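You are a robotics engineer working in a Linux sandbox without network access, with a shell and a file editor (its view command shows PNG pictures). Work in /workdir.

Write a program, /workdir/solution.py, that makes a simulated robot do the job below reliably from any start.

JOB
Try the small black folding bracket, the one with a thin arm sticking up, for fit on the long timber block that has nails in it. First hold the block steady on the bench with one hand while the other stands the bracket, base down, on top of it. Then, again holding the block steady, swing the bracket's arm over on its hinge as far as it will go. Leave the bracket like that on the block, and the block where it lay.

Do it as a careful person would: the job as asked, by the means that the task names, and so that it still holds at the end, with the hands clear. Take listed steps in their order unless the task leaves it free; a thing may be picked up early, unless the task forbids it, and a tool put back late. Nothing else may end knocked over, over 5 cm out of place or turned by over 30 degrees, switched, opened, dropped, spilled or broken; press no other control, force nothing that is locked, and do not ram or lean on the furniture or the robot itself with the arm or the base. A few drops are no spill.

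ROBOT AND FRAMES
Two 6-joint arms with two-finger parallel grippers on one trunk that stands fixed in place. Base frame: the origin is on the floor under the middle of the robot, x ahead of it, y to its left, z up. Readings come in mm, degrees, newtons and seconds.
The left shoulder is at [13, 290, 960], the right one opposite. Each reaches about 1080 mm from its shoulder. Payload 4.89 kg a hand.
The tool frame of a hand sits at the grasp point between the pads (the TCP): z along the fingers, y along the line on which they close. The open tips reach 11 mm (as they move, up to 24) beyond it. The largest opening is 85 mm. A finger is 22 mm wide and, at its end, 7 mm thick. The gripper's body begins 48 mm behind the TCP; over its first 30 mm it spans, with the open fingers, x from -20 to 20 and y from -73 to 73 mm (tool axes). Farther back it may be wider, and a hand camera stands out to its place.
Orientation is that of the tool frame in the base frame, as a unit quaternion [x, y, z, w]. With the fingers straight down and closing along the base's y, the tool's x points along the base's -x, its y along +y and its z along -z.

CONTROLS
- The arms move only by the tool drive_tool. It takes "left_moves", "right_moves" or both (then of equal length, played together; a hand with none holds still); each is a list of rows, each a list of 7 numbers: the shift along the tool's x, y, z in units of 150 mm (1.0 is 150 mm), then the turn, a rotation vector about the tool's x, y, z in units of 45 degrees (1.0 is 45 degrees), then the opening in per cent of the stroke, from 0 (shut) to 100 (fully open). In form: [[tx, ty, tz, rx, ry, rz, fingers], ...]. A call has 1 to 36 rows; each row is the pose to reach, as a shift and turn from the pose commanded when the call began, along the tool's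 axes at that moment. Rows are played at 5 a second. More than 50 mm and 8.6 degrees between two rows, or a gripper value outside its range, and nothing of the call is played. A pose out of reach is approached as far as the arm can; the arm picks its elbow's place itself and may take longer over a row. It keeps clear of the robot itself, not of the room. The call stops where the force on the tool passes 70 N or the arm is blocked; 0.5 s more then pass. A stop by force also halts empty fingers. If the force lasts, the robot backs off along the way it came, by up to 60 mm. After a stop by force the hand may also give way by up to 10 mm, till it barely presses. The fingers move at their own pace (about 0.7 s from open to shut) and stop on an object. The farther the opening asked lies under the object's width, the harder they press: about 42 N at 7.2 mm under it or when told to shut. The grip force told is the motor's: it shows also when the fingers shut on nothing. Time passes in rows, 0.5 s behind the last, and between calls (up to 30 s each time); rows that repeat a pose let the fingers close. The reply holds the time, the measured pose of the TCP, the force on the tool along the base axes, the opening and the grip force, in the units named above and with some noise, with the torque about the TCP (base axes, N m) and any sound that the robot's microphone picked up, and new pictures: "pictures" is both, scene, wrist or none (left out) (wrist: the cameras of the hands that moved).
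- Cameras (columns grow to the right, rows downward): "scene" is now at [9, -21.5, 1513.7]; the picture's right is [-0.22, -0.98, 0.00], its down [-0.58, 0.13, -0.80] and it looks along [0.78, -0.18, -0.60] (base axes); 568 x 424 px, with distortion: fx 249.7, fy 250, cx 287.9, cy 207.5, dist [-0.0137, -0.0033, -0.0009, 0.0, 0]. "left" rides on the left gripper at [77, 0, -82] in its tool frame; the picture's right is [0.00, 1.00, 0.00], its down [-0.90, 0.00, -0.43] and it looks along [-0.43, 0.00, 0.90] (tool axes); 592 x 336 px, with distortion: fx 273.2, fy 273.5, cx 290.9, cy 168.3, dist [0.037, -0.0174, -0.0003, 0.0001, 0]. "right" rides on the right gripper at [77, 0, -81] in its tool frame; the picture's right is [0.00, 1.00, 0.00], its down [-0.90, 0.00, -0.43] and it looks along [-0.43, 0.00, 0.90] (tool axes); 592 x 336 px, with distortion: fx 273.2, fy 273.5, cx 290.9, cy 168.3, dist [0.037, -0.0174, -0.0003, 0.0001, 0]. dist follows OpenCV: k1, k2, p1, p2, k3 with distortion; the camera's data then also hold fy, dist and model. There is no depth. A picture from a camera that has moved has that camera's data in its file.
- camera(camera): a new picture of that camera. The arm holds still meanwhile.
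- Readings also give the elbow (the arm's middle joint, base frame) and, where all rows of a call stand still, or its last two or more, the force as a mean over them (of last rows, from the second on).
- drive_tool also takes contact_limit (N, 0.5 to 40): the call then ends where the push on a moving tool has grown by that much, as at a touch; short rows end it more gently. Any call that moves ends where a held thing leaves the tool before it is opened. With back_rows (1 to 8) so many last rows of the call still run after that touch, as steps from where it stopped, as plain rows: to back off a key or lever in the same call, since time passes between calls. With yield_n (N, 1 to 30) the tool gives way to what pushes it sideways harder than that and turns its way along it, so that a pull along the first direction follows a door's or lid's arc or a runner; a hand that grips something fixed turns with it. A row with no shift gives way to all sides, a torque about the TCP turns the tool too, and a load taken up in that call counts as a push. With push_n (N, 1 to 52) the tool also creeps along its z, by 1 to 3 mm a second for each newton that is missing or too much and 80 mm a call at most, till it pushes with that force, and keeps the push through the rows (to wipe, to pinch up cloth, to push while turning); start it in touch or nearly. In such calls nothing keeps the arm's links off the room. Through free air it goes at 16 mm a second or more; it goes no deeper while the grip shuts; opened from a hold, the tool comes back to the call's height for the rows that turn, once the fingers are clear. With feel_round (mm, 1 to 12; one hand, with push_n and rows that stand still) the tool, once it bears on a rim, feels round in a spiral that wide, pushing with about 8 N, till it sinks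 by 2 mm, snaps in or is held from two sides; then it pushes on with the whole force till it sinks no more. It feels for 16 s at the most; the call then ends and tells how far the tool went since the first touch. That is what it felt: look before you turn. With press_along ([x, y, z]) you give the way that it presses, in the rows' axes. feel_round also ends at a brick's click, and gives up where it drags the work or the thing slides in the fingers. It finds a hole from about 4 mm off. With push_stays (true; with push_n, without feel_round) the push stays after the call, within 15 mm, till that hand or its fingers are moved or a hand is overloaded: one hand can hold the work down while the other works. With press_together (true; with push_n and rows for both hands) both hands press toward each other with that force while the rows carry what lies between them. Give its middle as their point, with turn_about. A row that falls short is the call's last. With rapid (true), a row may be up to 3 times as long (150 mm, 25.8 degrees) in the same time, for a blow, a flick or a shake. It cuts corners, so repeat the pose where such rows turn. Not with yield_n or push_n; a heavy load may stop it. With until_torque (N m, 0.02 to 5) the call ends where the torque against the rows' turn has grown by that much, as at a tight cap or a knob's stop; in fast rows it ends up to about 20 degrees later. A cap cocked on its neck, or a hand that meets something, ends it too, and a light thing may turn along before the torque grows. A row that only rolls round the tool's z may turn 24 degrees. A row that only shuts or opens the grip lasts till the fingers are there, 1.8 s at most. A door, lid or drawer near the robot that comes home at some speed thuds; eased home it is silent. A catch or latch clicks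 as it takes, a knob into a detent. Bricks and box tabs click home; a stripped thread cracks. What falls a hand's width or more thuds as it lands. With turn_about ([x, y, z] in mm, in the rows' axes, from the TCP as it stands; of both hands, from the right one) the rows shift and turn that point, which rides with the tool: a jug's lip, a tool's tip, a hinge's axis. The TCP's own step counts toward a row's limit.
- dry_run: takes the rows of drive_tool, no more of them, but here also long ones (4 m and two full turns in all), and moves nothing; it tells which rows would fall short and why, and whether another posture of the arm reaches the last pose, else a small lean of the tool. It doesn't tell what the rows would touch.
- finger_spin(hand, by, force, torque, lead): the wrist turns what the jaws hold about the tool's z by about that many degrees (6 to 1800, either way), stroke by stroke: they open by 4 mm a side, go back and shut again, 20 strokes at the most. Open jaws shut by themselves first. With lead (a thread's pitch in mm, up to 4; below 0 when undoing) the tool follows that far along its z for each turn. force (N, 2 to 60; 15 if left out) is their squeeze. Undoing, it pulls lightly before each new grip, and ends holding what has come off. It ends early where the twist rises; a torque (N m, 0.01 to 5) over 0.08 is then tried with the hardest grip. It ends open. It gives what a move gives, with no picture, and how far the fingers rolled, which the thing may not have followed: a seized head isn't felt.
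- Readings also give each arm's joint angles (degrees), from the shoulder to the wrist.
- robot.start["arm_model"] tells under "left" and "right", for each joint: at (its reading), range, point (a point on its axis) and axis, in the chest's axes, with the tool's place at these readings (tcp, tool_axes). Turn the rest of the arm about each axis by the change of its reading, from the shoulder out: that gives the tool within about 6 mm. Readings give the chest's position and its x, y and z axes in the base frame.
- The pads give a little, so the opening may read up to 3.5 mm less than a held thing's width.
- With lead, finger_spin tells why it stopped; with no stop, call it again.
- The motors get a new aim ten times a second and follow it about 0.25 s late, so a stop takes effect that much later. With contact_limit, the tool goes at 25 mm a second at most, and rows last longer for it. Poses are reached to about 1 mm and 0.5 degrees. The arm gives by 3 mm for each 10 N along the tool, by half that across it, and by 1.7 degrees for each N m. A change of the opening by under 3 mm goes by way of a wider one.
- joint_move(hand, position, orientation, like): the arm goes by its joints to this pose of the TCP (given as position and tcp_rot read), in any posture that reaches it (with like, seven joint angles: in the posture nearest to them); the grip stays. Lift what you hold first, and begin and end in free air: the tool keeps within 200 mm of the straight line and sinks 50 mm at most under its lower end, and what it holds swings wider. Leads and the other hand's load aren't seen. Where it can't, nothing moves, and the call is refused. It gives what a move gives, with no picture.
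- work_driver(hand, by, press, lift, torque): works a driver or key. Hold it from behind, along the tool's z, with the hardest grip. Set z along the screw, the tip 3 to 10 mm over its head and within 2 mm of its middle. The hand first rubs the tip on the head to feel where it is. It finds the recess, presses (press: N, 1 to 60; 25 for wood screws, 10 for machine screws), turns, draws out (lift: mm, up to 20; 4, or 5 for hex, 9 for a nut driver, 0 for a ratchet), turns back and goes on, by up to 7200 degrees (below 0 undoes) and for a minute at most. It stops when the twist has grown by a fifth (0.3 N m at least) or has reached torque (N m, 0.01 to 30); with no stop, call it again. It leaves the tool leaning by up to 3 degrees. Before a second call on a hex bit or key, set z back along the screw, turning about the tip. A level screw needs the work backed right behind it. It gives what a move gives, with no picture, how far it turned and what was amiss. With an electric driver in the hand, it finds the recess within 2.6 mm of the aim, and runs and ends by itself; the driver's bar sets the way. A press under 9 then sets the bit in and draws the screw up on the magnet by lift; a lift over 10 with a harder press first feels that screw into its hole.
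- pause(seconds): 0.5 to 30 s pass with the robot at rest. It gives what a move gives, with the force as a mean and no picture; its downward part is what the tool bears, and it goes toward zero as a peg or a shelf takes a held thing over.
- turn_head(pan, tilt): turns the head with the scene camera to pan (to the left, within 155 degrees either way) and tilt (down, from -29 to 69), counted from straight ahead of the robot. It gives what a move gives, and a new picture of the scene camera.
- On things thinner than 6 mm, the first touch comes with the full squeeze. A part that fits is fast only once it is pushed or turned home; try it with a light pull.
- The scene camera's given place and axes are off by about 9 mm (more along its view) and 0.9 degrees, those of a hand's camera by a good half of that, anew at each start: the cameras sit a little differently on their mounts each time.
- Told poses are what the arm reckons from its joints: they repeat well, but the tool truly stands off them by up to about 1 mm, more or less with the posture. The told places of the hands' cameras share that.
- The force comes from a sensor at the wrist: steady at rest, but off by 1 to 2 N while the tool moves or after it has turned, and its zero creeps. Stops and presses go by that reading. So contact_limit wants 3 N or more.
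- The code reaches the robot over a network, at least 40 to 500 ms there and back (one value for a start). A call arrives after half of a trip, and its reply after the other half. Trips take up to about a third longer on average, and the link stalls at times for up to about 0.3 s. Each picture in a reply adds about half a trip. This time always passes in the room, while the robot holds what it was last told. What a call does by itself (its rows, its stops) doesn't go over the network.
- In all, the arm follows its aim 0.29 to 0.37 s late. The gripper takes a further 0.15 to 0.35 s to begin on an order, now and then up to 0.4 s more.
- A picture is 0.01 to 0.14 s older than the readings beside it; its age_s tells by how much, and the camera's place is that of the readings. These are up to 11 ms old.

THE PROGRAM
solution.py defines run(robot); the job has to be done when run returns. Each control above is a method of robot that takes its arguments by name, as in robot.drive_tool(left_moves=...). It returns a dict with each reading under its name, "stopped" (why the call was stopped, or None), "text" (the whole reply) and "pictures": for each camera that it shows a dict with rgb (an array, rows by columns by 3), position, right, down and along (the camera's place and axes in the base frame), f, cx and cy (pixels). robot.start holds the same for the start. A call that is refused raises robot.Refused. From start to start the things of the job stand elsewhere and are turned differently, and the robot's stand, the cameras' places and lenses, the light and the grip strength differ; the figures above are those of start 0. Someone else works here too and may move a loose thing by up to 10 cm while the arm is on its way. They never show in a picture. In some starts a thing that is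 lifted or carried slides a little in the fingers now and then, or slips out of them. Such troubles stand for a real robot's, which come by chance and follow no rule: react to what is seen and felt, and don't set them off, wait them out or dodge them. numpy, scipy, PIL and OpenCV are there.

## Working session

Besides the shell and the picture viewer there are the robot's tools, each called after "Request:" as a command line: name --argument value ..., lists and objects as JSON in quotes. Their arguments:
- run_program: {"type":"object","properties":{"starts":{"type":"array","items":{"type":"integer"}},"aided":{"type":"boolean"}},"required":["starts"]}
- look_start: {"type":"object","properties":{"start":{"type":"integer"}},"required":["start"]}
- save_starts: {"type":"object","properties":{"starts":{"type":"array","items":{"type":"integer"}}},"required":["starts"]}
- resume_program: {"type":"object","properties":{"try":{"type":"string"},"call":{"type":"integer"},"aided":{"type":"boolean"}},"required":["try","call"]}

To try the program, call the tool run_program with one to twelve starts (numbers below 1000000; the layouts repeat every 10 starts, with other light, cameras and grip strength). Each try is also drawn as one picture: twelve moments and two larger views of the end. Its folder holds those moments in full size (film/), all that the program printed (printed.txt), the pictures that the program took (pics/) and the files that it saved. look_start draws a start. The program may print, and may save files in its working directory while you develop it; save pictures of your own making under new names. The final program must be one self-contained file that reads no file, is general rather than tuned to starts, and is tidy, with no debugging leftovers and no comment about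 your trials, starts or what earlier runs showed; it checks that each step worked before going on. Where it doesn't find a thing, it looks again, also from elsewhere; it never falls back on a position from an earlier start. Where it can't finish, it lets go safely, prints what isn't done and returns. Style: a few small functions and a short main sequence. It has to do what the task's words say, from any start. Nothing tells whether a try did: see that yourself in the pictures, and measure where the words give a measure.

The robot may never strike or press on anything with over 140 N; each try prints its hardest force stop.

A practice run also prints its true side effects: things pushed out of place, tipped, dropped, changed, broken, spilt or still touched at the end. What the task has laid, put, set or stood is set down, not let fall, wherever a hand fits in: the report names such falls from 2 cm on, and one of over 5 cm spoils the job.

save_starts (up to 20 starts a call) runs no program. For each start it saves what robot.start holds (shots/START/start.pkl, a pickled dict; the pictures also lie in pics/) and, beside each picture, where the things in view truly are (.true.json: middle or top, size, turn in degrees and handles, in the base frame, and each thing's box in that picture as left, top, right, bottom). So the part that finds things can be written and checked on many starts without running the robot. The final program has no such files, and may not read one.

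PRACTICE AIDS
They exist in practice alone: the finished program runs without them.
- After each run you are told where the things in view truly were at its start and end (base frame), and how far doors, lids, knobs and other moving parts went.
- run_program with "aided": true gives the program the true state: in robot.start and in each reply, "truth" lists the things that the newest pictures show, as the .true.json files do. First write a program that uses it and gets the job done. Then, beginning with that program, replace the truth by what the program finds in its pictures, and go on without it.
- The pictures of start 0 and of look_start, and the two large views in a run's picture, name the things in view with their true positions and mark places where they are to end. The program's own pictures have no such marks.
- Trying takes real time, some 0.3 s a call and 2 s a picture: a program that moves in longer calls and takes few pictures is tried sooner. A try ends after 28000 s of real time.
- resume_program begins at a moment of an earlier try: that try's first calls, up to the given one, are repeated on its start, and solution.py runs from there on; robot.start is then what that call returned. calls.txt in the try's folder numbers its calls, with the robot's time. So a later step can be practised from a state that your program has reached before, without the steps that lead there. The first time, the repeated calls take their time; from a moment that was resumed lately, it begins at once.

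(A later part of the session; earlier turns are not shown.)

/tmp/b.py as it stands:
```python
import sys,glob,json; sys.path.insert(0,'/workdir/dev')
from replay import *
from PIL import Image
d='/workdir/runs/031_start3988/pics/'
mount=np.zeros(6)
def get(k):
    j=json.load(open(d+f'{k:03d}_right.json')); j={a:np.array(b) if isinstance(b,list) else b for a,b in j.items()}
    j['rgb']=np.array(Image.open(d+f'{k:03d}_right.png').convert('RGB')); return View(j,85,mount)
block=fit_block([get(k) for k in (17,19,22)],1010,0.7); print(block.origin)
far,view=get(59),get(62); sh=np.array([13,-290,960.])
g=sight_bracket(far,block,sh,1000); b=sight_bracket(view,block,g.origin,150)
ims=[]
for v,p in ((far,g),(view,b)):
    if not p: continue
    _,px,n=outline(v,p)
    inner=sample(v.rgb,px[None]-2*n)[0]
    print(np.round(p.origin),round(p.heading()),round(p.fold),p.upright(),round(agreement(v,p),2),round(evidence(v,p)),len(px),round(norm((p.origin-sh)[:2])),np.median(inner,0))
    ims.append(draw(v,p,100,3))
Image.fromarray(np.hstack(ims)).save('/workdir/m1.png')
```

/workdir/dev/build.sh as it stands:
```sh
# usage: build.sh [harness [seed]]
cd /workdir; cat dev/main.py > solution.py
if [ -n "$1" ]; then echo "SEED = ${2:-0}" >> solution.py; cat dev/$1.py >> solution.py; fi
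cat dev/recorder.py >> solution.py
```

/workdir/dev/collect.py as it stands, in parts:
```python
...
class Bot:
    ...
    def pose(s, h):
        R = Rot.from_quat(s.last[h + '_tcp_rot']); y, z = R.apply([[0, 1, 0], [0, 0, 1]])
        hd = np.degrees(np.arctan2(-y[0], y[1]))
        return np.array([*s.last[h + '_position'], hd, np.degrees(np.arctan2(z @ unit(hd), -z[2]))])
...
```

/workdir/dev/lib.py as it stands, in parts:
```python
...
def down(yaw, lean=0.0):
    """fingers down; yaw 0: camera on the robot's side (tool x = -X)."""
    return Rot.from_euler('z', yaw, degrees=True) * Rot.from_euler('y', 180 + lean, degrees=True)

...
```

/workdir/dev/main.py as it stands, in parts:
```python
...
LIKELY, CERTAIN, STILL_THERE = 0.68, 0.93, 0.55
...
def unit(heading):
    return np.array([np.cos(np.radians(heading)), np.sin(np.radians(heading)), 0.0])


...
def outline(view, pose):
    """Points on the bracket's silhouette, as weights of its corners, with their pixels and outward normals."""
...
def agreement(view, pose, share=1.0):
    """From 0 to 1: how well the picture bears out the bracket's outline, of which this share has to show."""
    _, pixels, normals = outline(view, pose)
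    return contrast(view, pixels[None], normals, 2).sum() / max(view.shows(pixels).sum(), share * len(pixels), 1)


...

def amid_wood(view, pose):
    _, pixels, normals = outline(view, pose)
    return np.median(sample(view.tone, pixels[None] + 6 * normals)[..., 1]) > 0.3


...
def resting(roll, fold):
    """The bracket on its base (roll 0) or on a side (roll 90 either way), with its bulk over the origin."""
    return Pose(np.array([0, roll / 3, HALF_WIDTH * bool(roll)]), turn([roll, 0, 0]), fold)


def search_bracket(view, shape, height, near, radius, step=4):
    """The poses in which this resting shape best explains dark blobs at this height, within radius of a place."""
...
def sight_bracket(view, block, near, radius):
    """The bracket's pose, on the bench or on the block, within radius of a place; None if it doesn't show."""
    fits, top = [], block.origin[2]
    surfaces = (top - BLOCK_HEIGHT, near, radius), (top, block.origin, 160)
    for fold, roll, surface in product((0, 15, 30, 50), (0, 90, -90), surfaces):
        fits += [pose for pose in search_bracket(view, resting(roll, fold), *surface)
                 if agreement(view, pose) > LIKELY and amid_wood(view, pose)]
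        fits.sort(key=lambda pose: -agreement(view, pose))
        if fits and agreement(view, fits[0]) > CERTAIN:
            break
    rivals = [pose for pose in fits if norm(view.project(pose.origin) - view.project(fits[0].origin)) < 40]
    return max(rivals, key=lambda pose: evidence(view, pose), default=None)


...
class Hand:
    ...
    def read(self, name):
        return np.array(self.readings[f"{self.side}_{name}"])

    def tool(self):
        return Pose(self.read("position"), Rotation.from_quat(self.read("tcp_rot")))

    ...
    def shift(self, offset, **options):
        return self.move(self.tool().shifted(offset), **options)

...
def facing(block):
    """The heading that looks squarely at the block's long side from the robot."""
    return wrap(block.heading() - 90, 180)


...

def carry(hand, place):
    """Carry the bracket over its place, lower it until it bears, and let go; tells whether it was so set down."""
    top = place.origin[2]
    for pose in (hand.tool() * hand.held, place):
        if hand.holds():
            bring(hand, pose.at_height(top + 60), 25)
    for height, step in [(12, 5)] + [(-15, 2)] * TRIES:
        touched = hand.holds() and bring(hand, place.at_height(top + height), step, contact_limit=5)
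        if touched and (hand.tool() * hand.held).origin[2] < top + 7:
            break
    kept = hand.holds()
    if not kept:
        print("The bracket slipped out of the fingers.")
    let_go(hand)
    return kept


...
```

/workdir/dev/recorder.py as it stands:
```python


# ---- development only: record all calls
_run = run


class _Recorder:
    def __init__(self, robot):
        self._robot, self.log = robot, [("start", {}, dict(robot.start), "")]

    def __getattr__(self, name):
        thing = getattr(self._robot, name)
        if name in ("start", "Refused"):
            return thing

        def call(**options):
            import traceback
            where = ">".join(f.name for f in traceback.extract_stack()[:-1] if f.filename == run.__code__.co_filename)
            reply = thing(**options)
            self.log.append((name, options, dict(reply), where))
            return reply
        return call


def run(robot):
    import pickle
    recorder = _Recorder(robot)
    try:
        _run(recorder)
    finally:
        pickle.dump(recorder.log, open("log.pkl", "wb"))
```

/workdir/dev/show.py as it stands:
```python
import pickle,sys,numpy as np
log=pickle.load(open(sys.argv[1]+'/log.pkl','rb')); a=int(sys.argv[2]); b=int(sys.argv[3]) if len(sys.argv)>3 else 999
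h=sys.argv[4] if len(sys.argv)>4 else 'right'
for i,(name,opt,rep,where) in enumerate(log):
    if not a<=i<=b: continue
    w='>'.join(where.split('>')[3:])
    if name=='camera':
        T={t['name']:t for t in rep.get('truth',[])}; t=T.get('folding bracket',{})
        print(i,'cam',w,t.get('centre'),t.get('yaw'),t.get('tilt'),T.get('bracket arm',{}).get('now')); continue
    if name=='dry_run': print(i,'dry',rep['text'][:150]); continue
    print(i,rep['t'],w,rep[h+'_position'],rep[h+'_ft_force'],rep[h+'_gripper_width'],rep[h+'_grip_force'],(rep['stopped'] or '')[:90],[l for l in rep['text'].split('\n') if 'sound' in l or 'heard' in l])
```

View /workdir/m1.png

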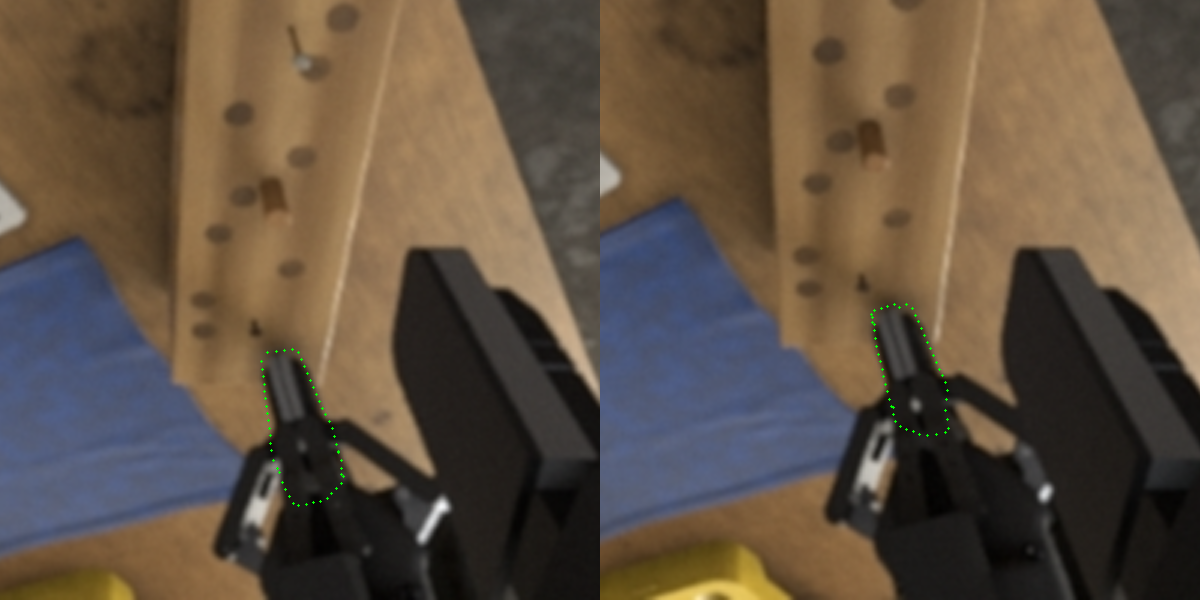

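```bash
cd /workdir; python3 - <<'E'
p='/workdir/dev/main.py'; s=open(p).read()
def rep(a,b):
    global s
    assert s.count(a)==1,a
    s=s.replace(a,b)
rep('''def amid_wood(view, pose):
    _, pixels, normals = outline(view, pose)
''','''def plausible(view, pose, block):
    """Whether the outline shows amid wood, and short of the black fingers that hold the block's left end."""
    if agreement(view, pose) < LIKELY or (pose.origin - block.origin) @ unit(facing(block) + 90) > 100:
        return False
    _, pixels, normals = outline(view, pose)
''')
rep('''        fits += [pose for pose in search_bracket(view, resting(roll, fold), *surface)
                 if agreement(view, pose) > LIKELY and amid_wood(view, pose)]
''','''        fits += [pose for pose in search_bracket(view, resting(roll, fold), *surface) if plausible(view, pose, block)]
''')
rep('''def carry(hand, place):
    """Carry the bracket over its place, lower it until it bears, and let go; tells whether it was so set down."""
    top = place.origin[2]
''','''def leave_edge(hand, place):
    """Take the held bracket in from the bench's front edge before it is lifted high, unless the block is near."""
    inward, leftward, _ = place.origin - (hand.tool() * hand.held).origin
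    if inward > 20 and leftward > 200:
        hand.shift(np.array([inward, 0, 25]), step=15)


def carry(hand, place):
    """Carry the bracket over its place, lower it until it bears, and let go; tells whether it was so set down."""
    top = place.origin[2]
    leave_edge(hand, place)
''')
open(p,'w').write(s)
E
awk 'length>120{print FILENAME": "FNR}' dev/main.py; sed -i 's/; b=sight_bracket(view,block,g.origin,150)/; b=sight_bracket(view,block,np.array([740,426,1026.]),150); print(g,b)/; s/^Image.fromarray.*//' /tmp/b.py; python3 /tmp/b.py; sh dev/build.sh
```

```text
[ 700.88303987  261.31490089 1009.96157494]
None None
```

Request:
run_program --starts '[3988,3655,3433,205,108,115]' --aided true

```text
start 3988: the program ran to its end; ended at 268 s after 149 calls; force stops 0; side effects: none; picture: runs/032_start3988/film.png
truly, at the start (base frame, mm): timber block middle [701.0, 261.0, 975.0], turned 62.0 degrees; folding bracket middle [636.0, -355.0, 958.0], turned -87.0 degrees; bracket arm middle [635.0, -333.0, 995.0], turned to 0.0 degrees (shut 0.0, open 55.0); started nail middle [653.0, 173.0, 1017.0], slid to 0.0 (shut 0.0, open 28.0); beech dowel middle [696.0, 252.0, 1010.0], slid to 0.0 (shut 0.0, open 25.0)
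truly, at the end (base frame, mm): timber block middle [701.0, 261.0, 975.0], turned 61.0 degrees; folding bracket middle [665.0, 210.0, 1028.0], turned 16.0 degrees; bracket arm middle [664.0, 210.0, 1035.0], turned to 55.0 degrees (shut 0.0, open 55.0); rusty nail middle [744.0, 341.0, 998.0], slid to 0.0 (shut 0.0, open 30.0); beech dowel middle [696.0, 253.0, 1010.0], slid to -0.0 (shut 0.0, open 25.0); started nail middle [653.0, 174.0, 1017.0], slid to 0.0 (shut 0.0, open 28.0); broad plastic scraper middle [876.0, 198.0, 942.0], turned -87.0 degrees; microfibre cloth middle [1003.0, 447.0, 943.0], its own corners [[837.0, 616.0, 944.0], [835.0, 293.0, 943.0], [1158.0, 284.0, 944.0], [1160.0, 608.0, 943.0]], 100% lying open; orange flat screwdriver middle [880.0, -2.0, 953.0], turned -86.0 degrees; shaft handwheel middle [1000.0, 47.0, 1019.0], turned to -0.0 degrees (shut 0.0, open 360.0)
truly, parts that move: bracket arm turns from 0 (shut) to 55 (open) degrees: 0 at the start, 0 to 55 on the way, 55 at the end; started nail slides from 0 (shut) to 28 (open) mm: 0 at the start, 0 to 0 on the way, 0 at the end; beech dowel slides from 0 (shut) to 25 (open) mm: 0 at the start, 0 to 0 on the way, -0 at the end; rusty nail slides from 0 (shut) to 30 (open) mm: 0 at the start, 0 to 0 on the way, 0 at the end; shaft handwheel turns from 0 (shut) to 360 (open) degrees: -0 at the start, -0 to -0 on the way, -0 at the end; socket cap screw turns from 0 (shut) to 360 (open) degrees: 0 at the start, 0 to 0 on the way, 0 at the end; hex cover bolt turns from 0 (shut) to 180 (open) degrees: 0 at the start, 0 to 0 on the way, 0 at the end; gearbox cover slides from -1 (shut) to 1 (open) mm: 0 at the start, 0 to 0 on the way, 0 at the end
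The bracket slipped out of the fingers.
The bracket slipped out of the fingers.
The bracket slipped out of the fingers.
The bracket lies on its side.
The bracket lies on its side.
The bracket lies on its side.
The bracket slipped out of the fingers.

start 3655: the program ran to its end; ended at 117 s after 51 calls; force stops 0; side effects: none; picture: runs/032_start3655/film.png
truly, at the start (base frame, mm): timber block middle [633.0, 191.0, 975.0], turned 91.0 degrees; folding bracket middle [557.0, -285.0, 958.0], turned 69.0 degrees; bracket arm middle [549.0, -306.0, 995.0], turned to 0.0 degrees (shut 0.0, open 55.0); started nail middle [634.0, 91.0, 1017.0], slid to 0.0 (shut 0.0, open 28.0); beech dowel middle [633.0, 181.0, 1010.0], slid to 0.0 (shut 0.0, open 25.0); rusty nail middle [632.0, 281.0, 998.0], slid to 0.0 (shut 0.0, open 30.0)
truly, at the end (base frame, mm): timber block middle [633.0, 191.0, 975.0], turned 91.0 degrees; folding bracket middle [629.0, 130.0, 1028.0], turned 46.0 degrees; bracket arm middle [628.0, 129.0, 1035.0], turned to 55.0 degrees (shut 0.0, open 55.0); rusty nail middle [632.0, 281.0, 998.0], slid to -0.0 (shut 0.0, open 30.0); beech dowel middle [633.0, 181.0, 1010.0], slid to 0.0 (shut 0.0, open 25.0); started nail middle [634.0, 91.0, 1017.0], slid to -0.0 (shut 0.0, open 28.0); broad plastic scraper middle [826.0, 248.0, 942.0], turned -87.0 degrees; orange flat screwdriver middle [830.0, 48.0, 953.0], turned -86.0 degrees; shaft handwheel middle [950.0, 97.0, 1019.0], turned to -0.0 degrees (shut 0.0, open 360.0); socket cap screw middle [898.0, -246.0, 1037.0], turned to 0.0 degrees (shut 0.0, open 360.0)
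truly, parts that move: bracket arm turns from 0 (shut) to 55 (open) degrees: 0 at the start, 0 to 55 on the way, 55 at the end; started nail slides from 0 (shut) to 28 (open) mm: 0 at the start, 0 to 0 on the way, -0 at the end; beech dowel slides from 0 (shut) to 25 (open) mm: 0 at the start, 0 to 0 on the way, 0 at the end; rusty nail slides from 0 (shut) to 30 (open) mm: 0 at the start, 0 to 0 on the way, -0 at the end; socket cap screw turns from 0 (shut) to 360 (open) degrees: 0 at the start, 0 to 0 on the way, 0 at the end; shaft handwheel turns from 0 (shut) to 360 (open) degrees: -0 at the start, -0 to -0 on the way, -0 at the end; hex cover bolt turns from 0 (shut) to 180 (open) degrees: 0 at the start, 0 to 0 on the way, 0 at the end; split pin slides from 0 (shut) to 26 (open) mm: -0 at the start, -0 to -0 on the way, -0 at the end

start 3433: the program ran to its end; ended at 89 s after 51 calls; force stops 0; side effects: none; picture: runs/032_start3433/film.png
truly, at the start (base frame, mm): timber block middle [745.0, 36.0, 975.0], turned 91.0 degrees; folding bracket middle [653.0, -283.0, 958.0], turned 32.0 degrees; bracket arm middle [635.0, -295.0, 995.0], turned to 0.0 degrees (shut 0.0, open 55.0); started nail middle [746.0, -64.0, 1017.0], slid to 0.0 (shut 0.0, open 28.0); beech dowel middle [745.0, 26.0, 1010.0], slid to 0.0 (shut 0.0, open 25.0)
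truly, at the end (base frame, mm): timber block middle [745.0, 36.0, 975.0], turned 91.0 degrees; folding bracket middle [742.0, -26.0, 1028.0], turned 46.0 degrees; bracket arm middle [741.0, -27.0, 1035.0], turned to 55.0 degrees (shut 0.0, open 55.0); rusty nail middle [744.0, 126.0, 998.0], slid to -0.0 (shut 0.0, open 30.0); beech dowel middle [745.0, 26.0, 1010.0], slid to -0.0 (shut 0.0, open 25.0); started nail middle [747.0, -64.0, 1017.0], slid to 0.0 (shut 0.0, open 28.0); broad plastic scraper middle [876.0, 198.0, 942.0], turned -87.0 degrees; orange flat screwdriver middle [880.0, -2.0, 953.0], turned -86.0 degrees; shaft handwheel middle [1000.0, 47.0, 1019.0], turned to -0.0 degrees (shut 0.0, open 360.0); hex cover bolt middle [946.0, -182.0, 1037.0], turned to 0.0 degrees (shut 0.0, open 180.0)
truly, parts that move: bracket arm turns from 0 (shut) to 55 (open) degrees: 0 at the start, 0 to 55 on the way, 55 at the end; started nail slides from 0 (shut) to 28 (open) mm: 0 at the start, 0 to 0 on the way, 0 at the end; beech dowel slides from 0 (shut) to 25 (open) mm: 0 at the start, 0 to 0 on the way, -0 at the end; rusty nail slides from 0 (shut) to 30 (open) mm: 0 at the start, 0 to 0 on the way, -0 at the end; shaft handwheel turns from 0 (shut) to 360 (open) degrees: -0 at the start, -0 to -0 on the way, -0 at the end; hex cover bolt turns from 0 (shut) to 180 (open) degrees: 0 at the start, 0 to 0 on the way, 0 at the end; gearbox cover slides from -1 (shut) to 1 (open) mm: 0 at the start, 0 to 0 on the way, 0 at the end; filler pipe turns from 0 (shut) to 180 (open) degrees: 0 at the start, 0 to 0 on the way, 0 at the end

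start 205: the program ran to its end; ended at 115 s after 53 calls; force stops 0; side effects: none; picture: runs/032_start205/film.png
truly, at the start (base frame, mm): timber block middle [633.0, 191.0, 975.0], turned 91.0 degrees; folding bracket middle [557.0, -285.0, 958.0], turned 69.0 degrees; bracket arm middle [549.0, -306.0, 995.0], turned to 0.0 degrees (shut 0.0, open 55.0); started nail middle [634.0, 91.0, 1017.0], slid to 0.0 (shut 0.0, open 28.0); beech dowel middle [633.0, 181.0, 1010.0], slid to 0.0 (shut 0.0, open 25.0); black combination spanner middle [826.0, -184.0, 942.0], turned -84.0 degrees; hex nut middle [915.0, -370.0, 945.0], turned -44.0 degrees; filler pipe middle [965.0, -220.0, 1067.0], turned to 0.0 degrees (shut 0.0, open 180.0); gearbox cover middle [940.0, -190.0, 1028.0], slid to 0.0 (shut -1.0, open 1.0)
truly, at the end (base frame, mm): timber block middle [633.0, 191.0, 975.0], turned 91.0 degrees; folding bracket middle [629.0, 130.0, 1028.0], turned 46.0 degrees; bracket arm middle [629.0, 130.0, 1035.0], turned to 55.0 degrees (shut 0.0, open 55.0); rusty nail middle [632.0, 281.0, 998.0], slid to 0.0 (shut 0.0, open 30.0); beech dowel middle [633.0, 181.0, 1010.0], slid to 0.0 (shut 0.0, open 25.0); started nail middle [634.0, 91.0, 1017.0], slid to 0.0 (shut 0.0, open 28.0); broad plastic scraper middle [826.0, 247.0, 942.0], turned -87.0 degrees; orange flat screwdriver middle [830.0, 48.0, 953.0], turned -86.0 degrees; shaft handwheel middle [950.0, 97.0, 1019.0], turned to -0.0 degrees (shut 0.0, open 360.0); microfibre cloth middle [953.0, 497.0, 943.0], its own corners [[788.0, 666.0, 944.0], [785.0, 343.0, 943.0], [1108.0, 334.0, 944.0], [1111.0, 658.0, 943.0]], 100% lying open
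truly, parts that move: bracket arm turns from 0 (shut) to 55 (open) degrees: 0 at the start, 0 to 55 on the way, 55 at the end; started nail slides from 0 (shut) to 28 (open) mm: 0 at the start, 0 to 0 on the way, 0 at the end; beech dowel slides from 0 (shut) to 25 (open) mm: 0 at the start, 0 to 0 on the way, 0 at the end; filler pipe turns from 0 (shut) to 180 (open) degrees: 0 at the start, 0 to 0 on the way, 0 at the end; gearbox cover slides from -1 (shut) to 1 (open) mm: 0 at the start, 0 to 0 on the way, 0 at the end; rusty nail slides from 0 (shut) to 30 (open) mm: 0 at the start, 0 to 0 on the way, 0 at the end; socket cap screw turns from 0 (shut) to 360 (open) degrees: 0 at the start, 0 to 0 on the way, 0 at the end; shaft handwheel turns from 0 (shut) to 360 (open) degrees: -0 at the start, -0 to -0 on the way, -0 at the end

start 108: the program ran to its end; ended at 126 s after 70 calls; force stops 0; side effects: none; picture: runs/032_start108/film.png
truly, at the start (base frame, mm): timber block middle [701.0, 261.0, 975.0], turned 62.0 degrees; folding bracket middle [636.0, -355.0, 958.0], turned -87.0 degrees; bracket arm middle [635.0, -333.0, 995.0], turned to 0.0 degrees (shut 0.0, open 55.0); started nail middle [653.0, 173.0, 1017.0], slid to 0.0 (shut 0.0, open 28.0); beech dowel middle [696.0, 252.0, 1010.0], slid to 0.0 (shut 0.0, open 25.0)
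truly, at the end (base frame, mm): timber block middle [701.0, 261.0, 975.0], turned 61.0 degrees; folding bracket middle [666.0, 211.0, 1028.0], turned 16.0 degrees; bracket arm middle [665.0, 211.0, 1035.0], turned to 55.0 degrees (shut 0.0, open 55.0); rusty nail middle [744.0, 340.0, 998.0], slid to -0.0 (shut 0.0, open 30.0); beech dowel middle [697.0, 252.0, 1010.0], slid to 0.0 (shut 0.0, open 25.0); started nail middle [654.0, 173.0, 1017.0], slid to 0.0 (shut 0.0, open 28.0); broad plastic scraper middle [876.0, 198.0, 942.0], turned -87.0 degrees; microfibre cloth middle [1003.0, 447.0, 943.0], its own corners [[837.0, 616.0, 944.0], [835.0, 293.0, 943.0], [1158.0, 284.0, 944.0], [1160.0, 608.0, 943.0]], 100% lying open; orange flat screwdriver middle [880.0, -2.0, 953.0], turned -86.0 degrees; shaft handwheel middle [1000.0, 47.0, 1019.0], turned to -0.0 degrees (shut 0.0, open 360.0)
truly, parts that move: bracket arm turns from 0 (shut) to 55 (open) degrees: 0 at the start, 0 to 55 on the way, 55 at the end; started nail slides from 0 (shut) to 28 (open) mm: 0 at the start, 0 to 0 on the way, 0 at the end; beech dowel slides from 0 (shut) to 25 (open) mm: 0 at the start, 0 to 0 on the way, 0 at the end; rusty nail slides from 0 (shut) to 30 (open) mm: 0 at the start, 0 to 0 on the way, -0 at the end; shaft handwheel turns from 0 (shut) to 360 (open) degrees: -0 at the start, -0 to -0 on the way, -0 at the end; socket cap screw turns from 0 (shut) to 360 (open) degrees: 0 at the start, 0 to 0 on the way, 0 at the end; hex cover bolt turns from 0 (shut) to 180 (open) degrees: 0 at the start, 0 to 0 on the way, 0 at the end; gearbox cover slides from -1 (shut) to 1 (open) mm: 0 at the start, 0 to 0 on the way, 0 at the end
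The bracket slipped out of the fingers.

start 115: the program ran to its end; ended at 116 s after 51 calls; force stops 0; side effects: none; picture: runs/032_start115/film.png
truly, at the start (base frame, mm): timber block middle [633.0, 191.0, 975.0], turned 91.0 degrees; folding bracket middle [557.0, -285.0, 958.0], turned 69.0 degrees; bracket arm middle [549.0, -306.0, 995.0], turned to 0.0 degrees (shut 0.0, open 55.0); started nail middle [634.0, 91.0, 1017.0], slid to 0.0 (shut 0.0, open 28.0); beech dowel middle [633.0, 181.0, 1010.0], slid to 0.0 (shut 0.0, open 25.0)
truly, at the end (base frame, mm): timber block middle [633.0, 191.0, 975.0], turned 91.0 degrees; folding bracket middle [629.0, 129.0, 1028.0], turned 46.0 degrees; bracket arm middle [628.0, 129.0, 1035.0], turned to 55.0 degrees (shut 0.0, open 55.0); rusty nail middle [632.0, 281.0, 998.0], slid to -0.0 (shut 0.0, open 30.0); beech dowel middle [633.0, 181.0, 1010.0], slid to 0.0 (shut 0.0, open 25.0); started nail middle [634.0, 91.0, 1017.0], slid to 0.0 (shut 0.0, open 28.0); broad plastic scraper middle [826.0, 247.0, 942.0], turned -87.0 degrees; orange flat screwdriver middle [830.0, 48.0, 953.0], turned -86.0 degrees; shaft handwheel middle [950.0, 97.0, 1019.0], turned to -0.0 degrees (shut 0.0, open 360.0); microfibre cloth middle [953.0, 497.0, 943.0], its own corners [[788.0, 666.0, 944.0], [785.0, 343.0, 943.0], [1108.0, 334.0, 944.0], [1111.0, 658.0, 943.0]], 100% lying open; socket cap screw middle [898.0, -246.0, 1037.0], turned to 0.0 degrees (shut 0.0, open 360.0)
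truly, parts that move: bracket arm turns from 0 (shut) to 55 (open) degrees: 0 at the start, 0 to 55 on the way, 55 at the end; started nail slides from 0 (shut) to 28 (open) mm: 0 at the start, 0 to 0 on the way, 0 at the end; beech dowel slides from 0 (shut) to 25 (open) mm: 0 at the start, 0 to 0 on the way, 0 at the end; rusty nail slides from 0 (shut) to 30 (open) mm: 0 at the start, 0 to 0 on the way, -0 at the end; socket cap screw turns from 0 (shut) to 360 (open) degrees: 0 at the start, 0 to 0 on the way, 0 at the end; shaft handwheel turns from 0 (shut) to 360 (open) degrees: -0 at the start, -0 to -0 on the way, -0 at the end; hex cover bolt turns from 0 (shut) to 180 (open) degrees: 0 at the start, 0 to 0 on the way, 0 at the end; split pin slides from 0 (shut) to 26 (open) mm: -0 at the start, -0 to -0 on the way, -0 at the end
```

```bash
cd /workdir; python3 dev/show.py runs/032_start205 27 42 right | cut -c1-170; python3 dev/story.py '032_start3988' '032_start108' | sed 's/ (right hand): the force on the tool changed by as mu[c]*//g'; cp dev/main.py dev/main_v6.py; cp dev/main.py solution.py
```

```text
27 cam pick>view [557.0, -285.0, 958.0] 69.0 0 0.0
28 67.7 pick>grip>follow [552.7, -296.7, 1024.3] [0.0, -0.1, 0.3] 7.9 28.3  []
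29 69.8 carry>leave_edge>shift>move>follow [624.6, -297.2, 1049.6] [-1.7, -0.9, 0.2] 7.9 28.7  []
30 71.8 carry>bring>move>follow [624.8, -296.8, 1152.6] [-0.2, 0.1, -3.2] 7.9 29.1  []
31 cam carry>bring>view [626.0, -292.0, 1059.0] 70.0 3 1.6
32 73.9 carry>bring>move>follow [627.0, -295.3, 1180.7] [-0.3, -0.4, -3.1] 7.9 28.9  []
33 cam carry>bring>view [630.0, -285.0, 1087.0] 70.0 1 0.8
34 79.0 carry>bring>move>follow [623.1, 122.3, 1180.1] [-1.3, -1.6, -2.2] 7.9 28.6  []
35 cam carry>bring>view [630.0, 132.0, 1086.0] 46.0 1 -0.0
36 82.6 carry>bring>move>follow [622.1, 119.7, 1132.8] [0.5, 0.0, -2.3] 7.9 28.7  []
37 cam carry>bring>view [630.0, 131.0, 1039.0] 46.0 1 -0.0
38 86.0 carry>bring>move>follow [621.2, 119.9, 1122.3] [-0.4, 0.0, -0.8] 7.9 28.9 stopped in row 9 (right hand): the force on the tool changed by as much as was asked; th
39 cam carry>bring>view [629.0, 130.0, 1028.0] 46.0 1 -0.0
40 89.0 carry>let_go>grip>follow [622.0, 119.8, 1122.5] [-0.7, 0.1, -0.4] 42.2 0.1  []
41 90.4 carry>let_go>shift>move>follow [596.0, 92.3, 1187.2] [-0.5, 0.3, -0.9] 42.2 0.1  []
42 92.8 find_bracket>close_view>look_at>look_from>move>follow [516.0, 127.7, 1201.3] [-1.9, -0.2, 0.7] 84.8 0.1  []
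032_start108 20 find [636,-355,958]y-87 t0 f0.0 | 28 grip 8.1 | 34 carry/bring STOP 8 (right hand): the held thing left the tool; the comma | 38 find [668,-316,958]y-78 t0 f9.4 | 46 grip 8.1 | 67 find/close_view [666,211,1028]y16 t0 f55.0
032_start3988 20 find [636,-355,958]y-87 t0 f0.0 | 28 grip 8.1 | 32 carry/bring STOP 21 (right hand): the held thing left the tool; the comm | 36 find [671,23,958]y-16 t0 f9.2 | 44 grip 8.1 | 45 carry/bring STOP 6 (right hand): the held thing left the tool; the comma | 49 find [684,21,958]y-10 t0 f6.5 | 57 grip 8.1 | 60 carry/bring STOP 1 (right hand): the held thing left the tool; the comma | 64 find [699,-18,956]y-21 t90 f10.1 | 73 grip 26.8 | 80 find [691,-153,956]y-30 t90 f10.1 | 87 grip 24.4 | 88 tip_up STOP 13 (right hand): the held thing left the tool; the comm | 90 tip_up SHORT | 92 find [690,-154,956]y-31 t90 f10.7 | 99 grip 24.4 | 100 tip_up SHORT | 102 tip_up SHORT | 104 find [705,-127,958]y-35 t0 f8.3 | 112 grip 8.1 | 113 carry/bring STOP 6 (right hand): the held thing left the tool; the comma | 117 find [706,-128,958]y-34 t0 f9.6 | 125 grip 8.1 | 146 find/close_view [665,210,1028]y16 t0 f55.0
```

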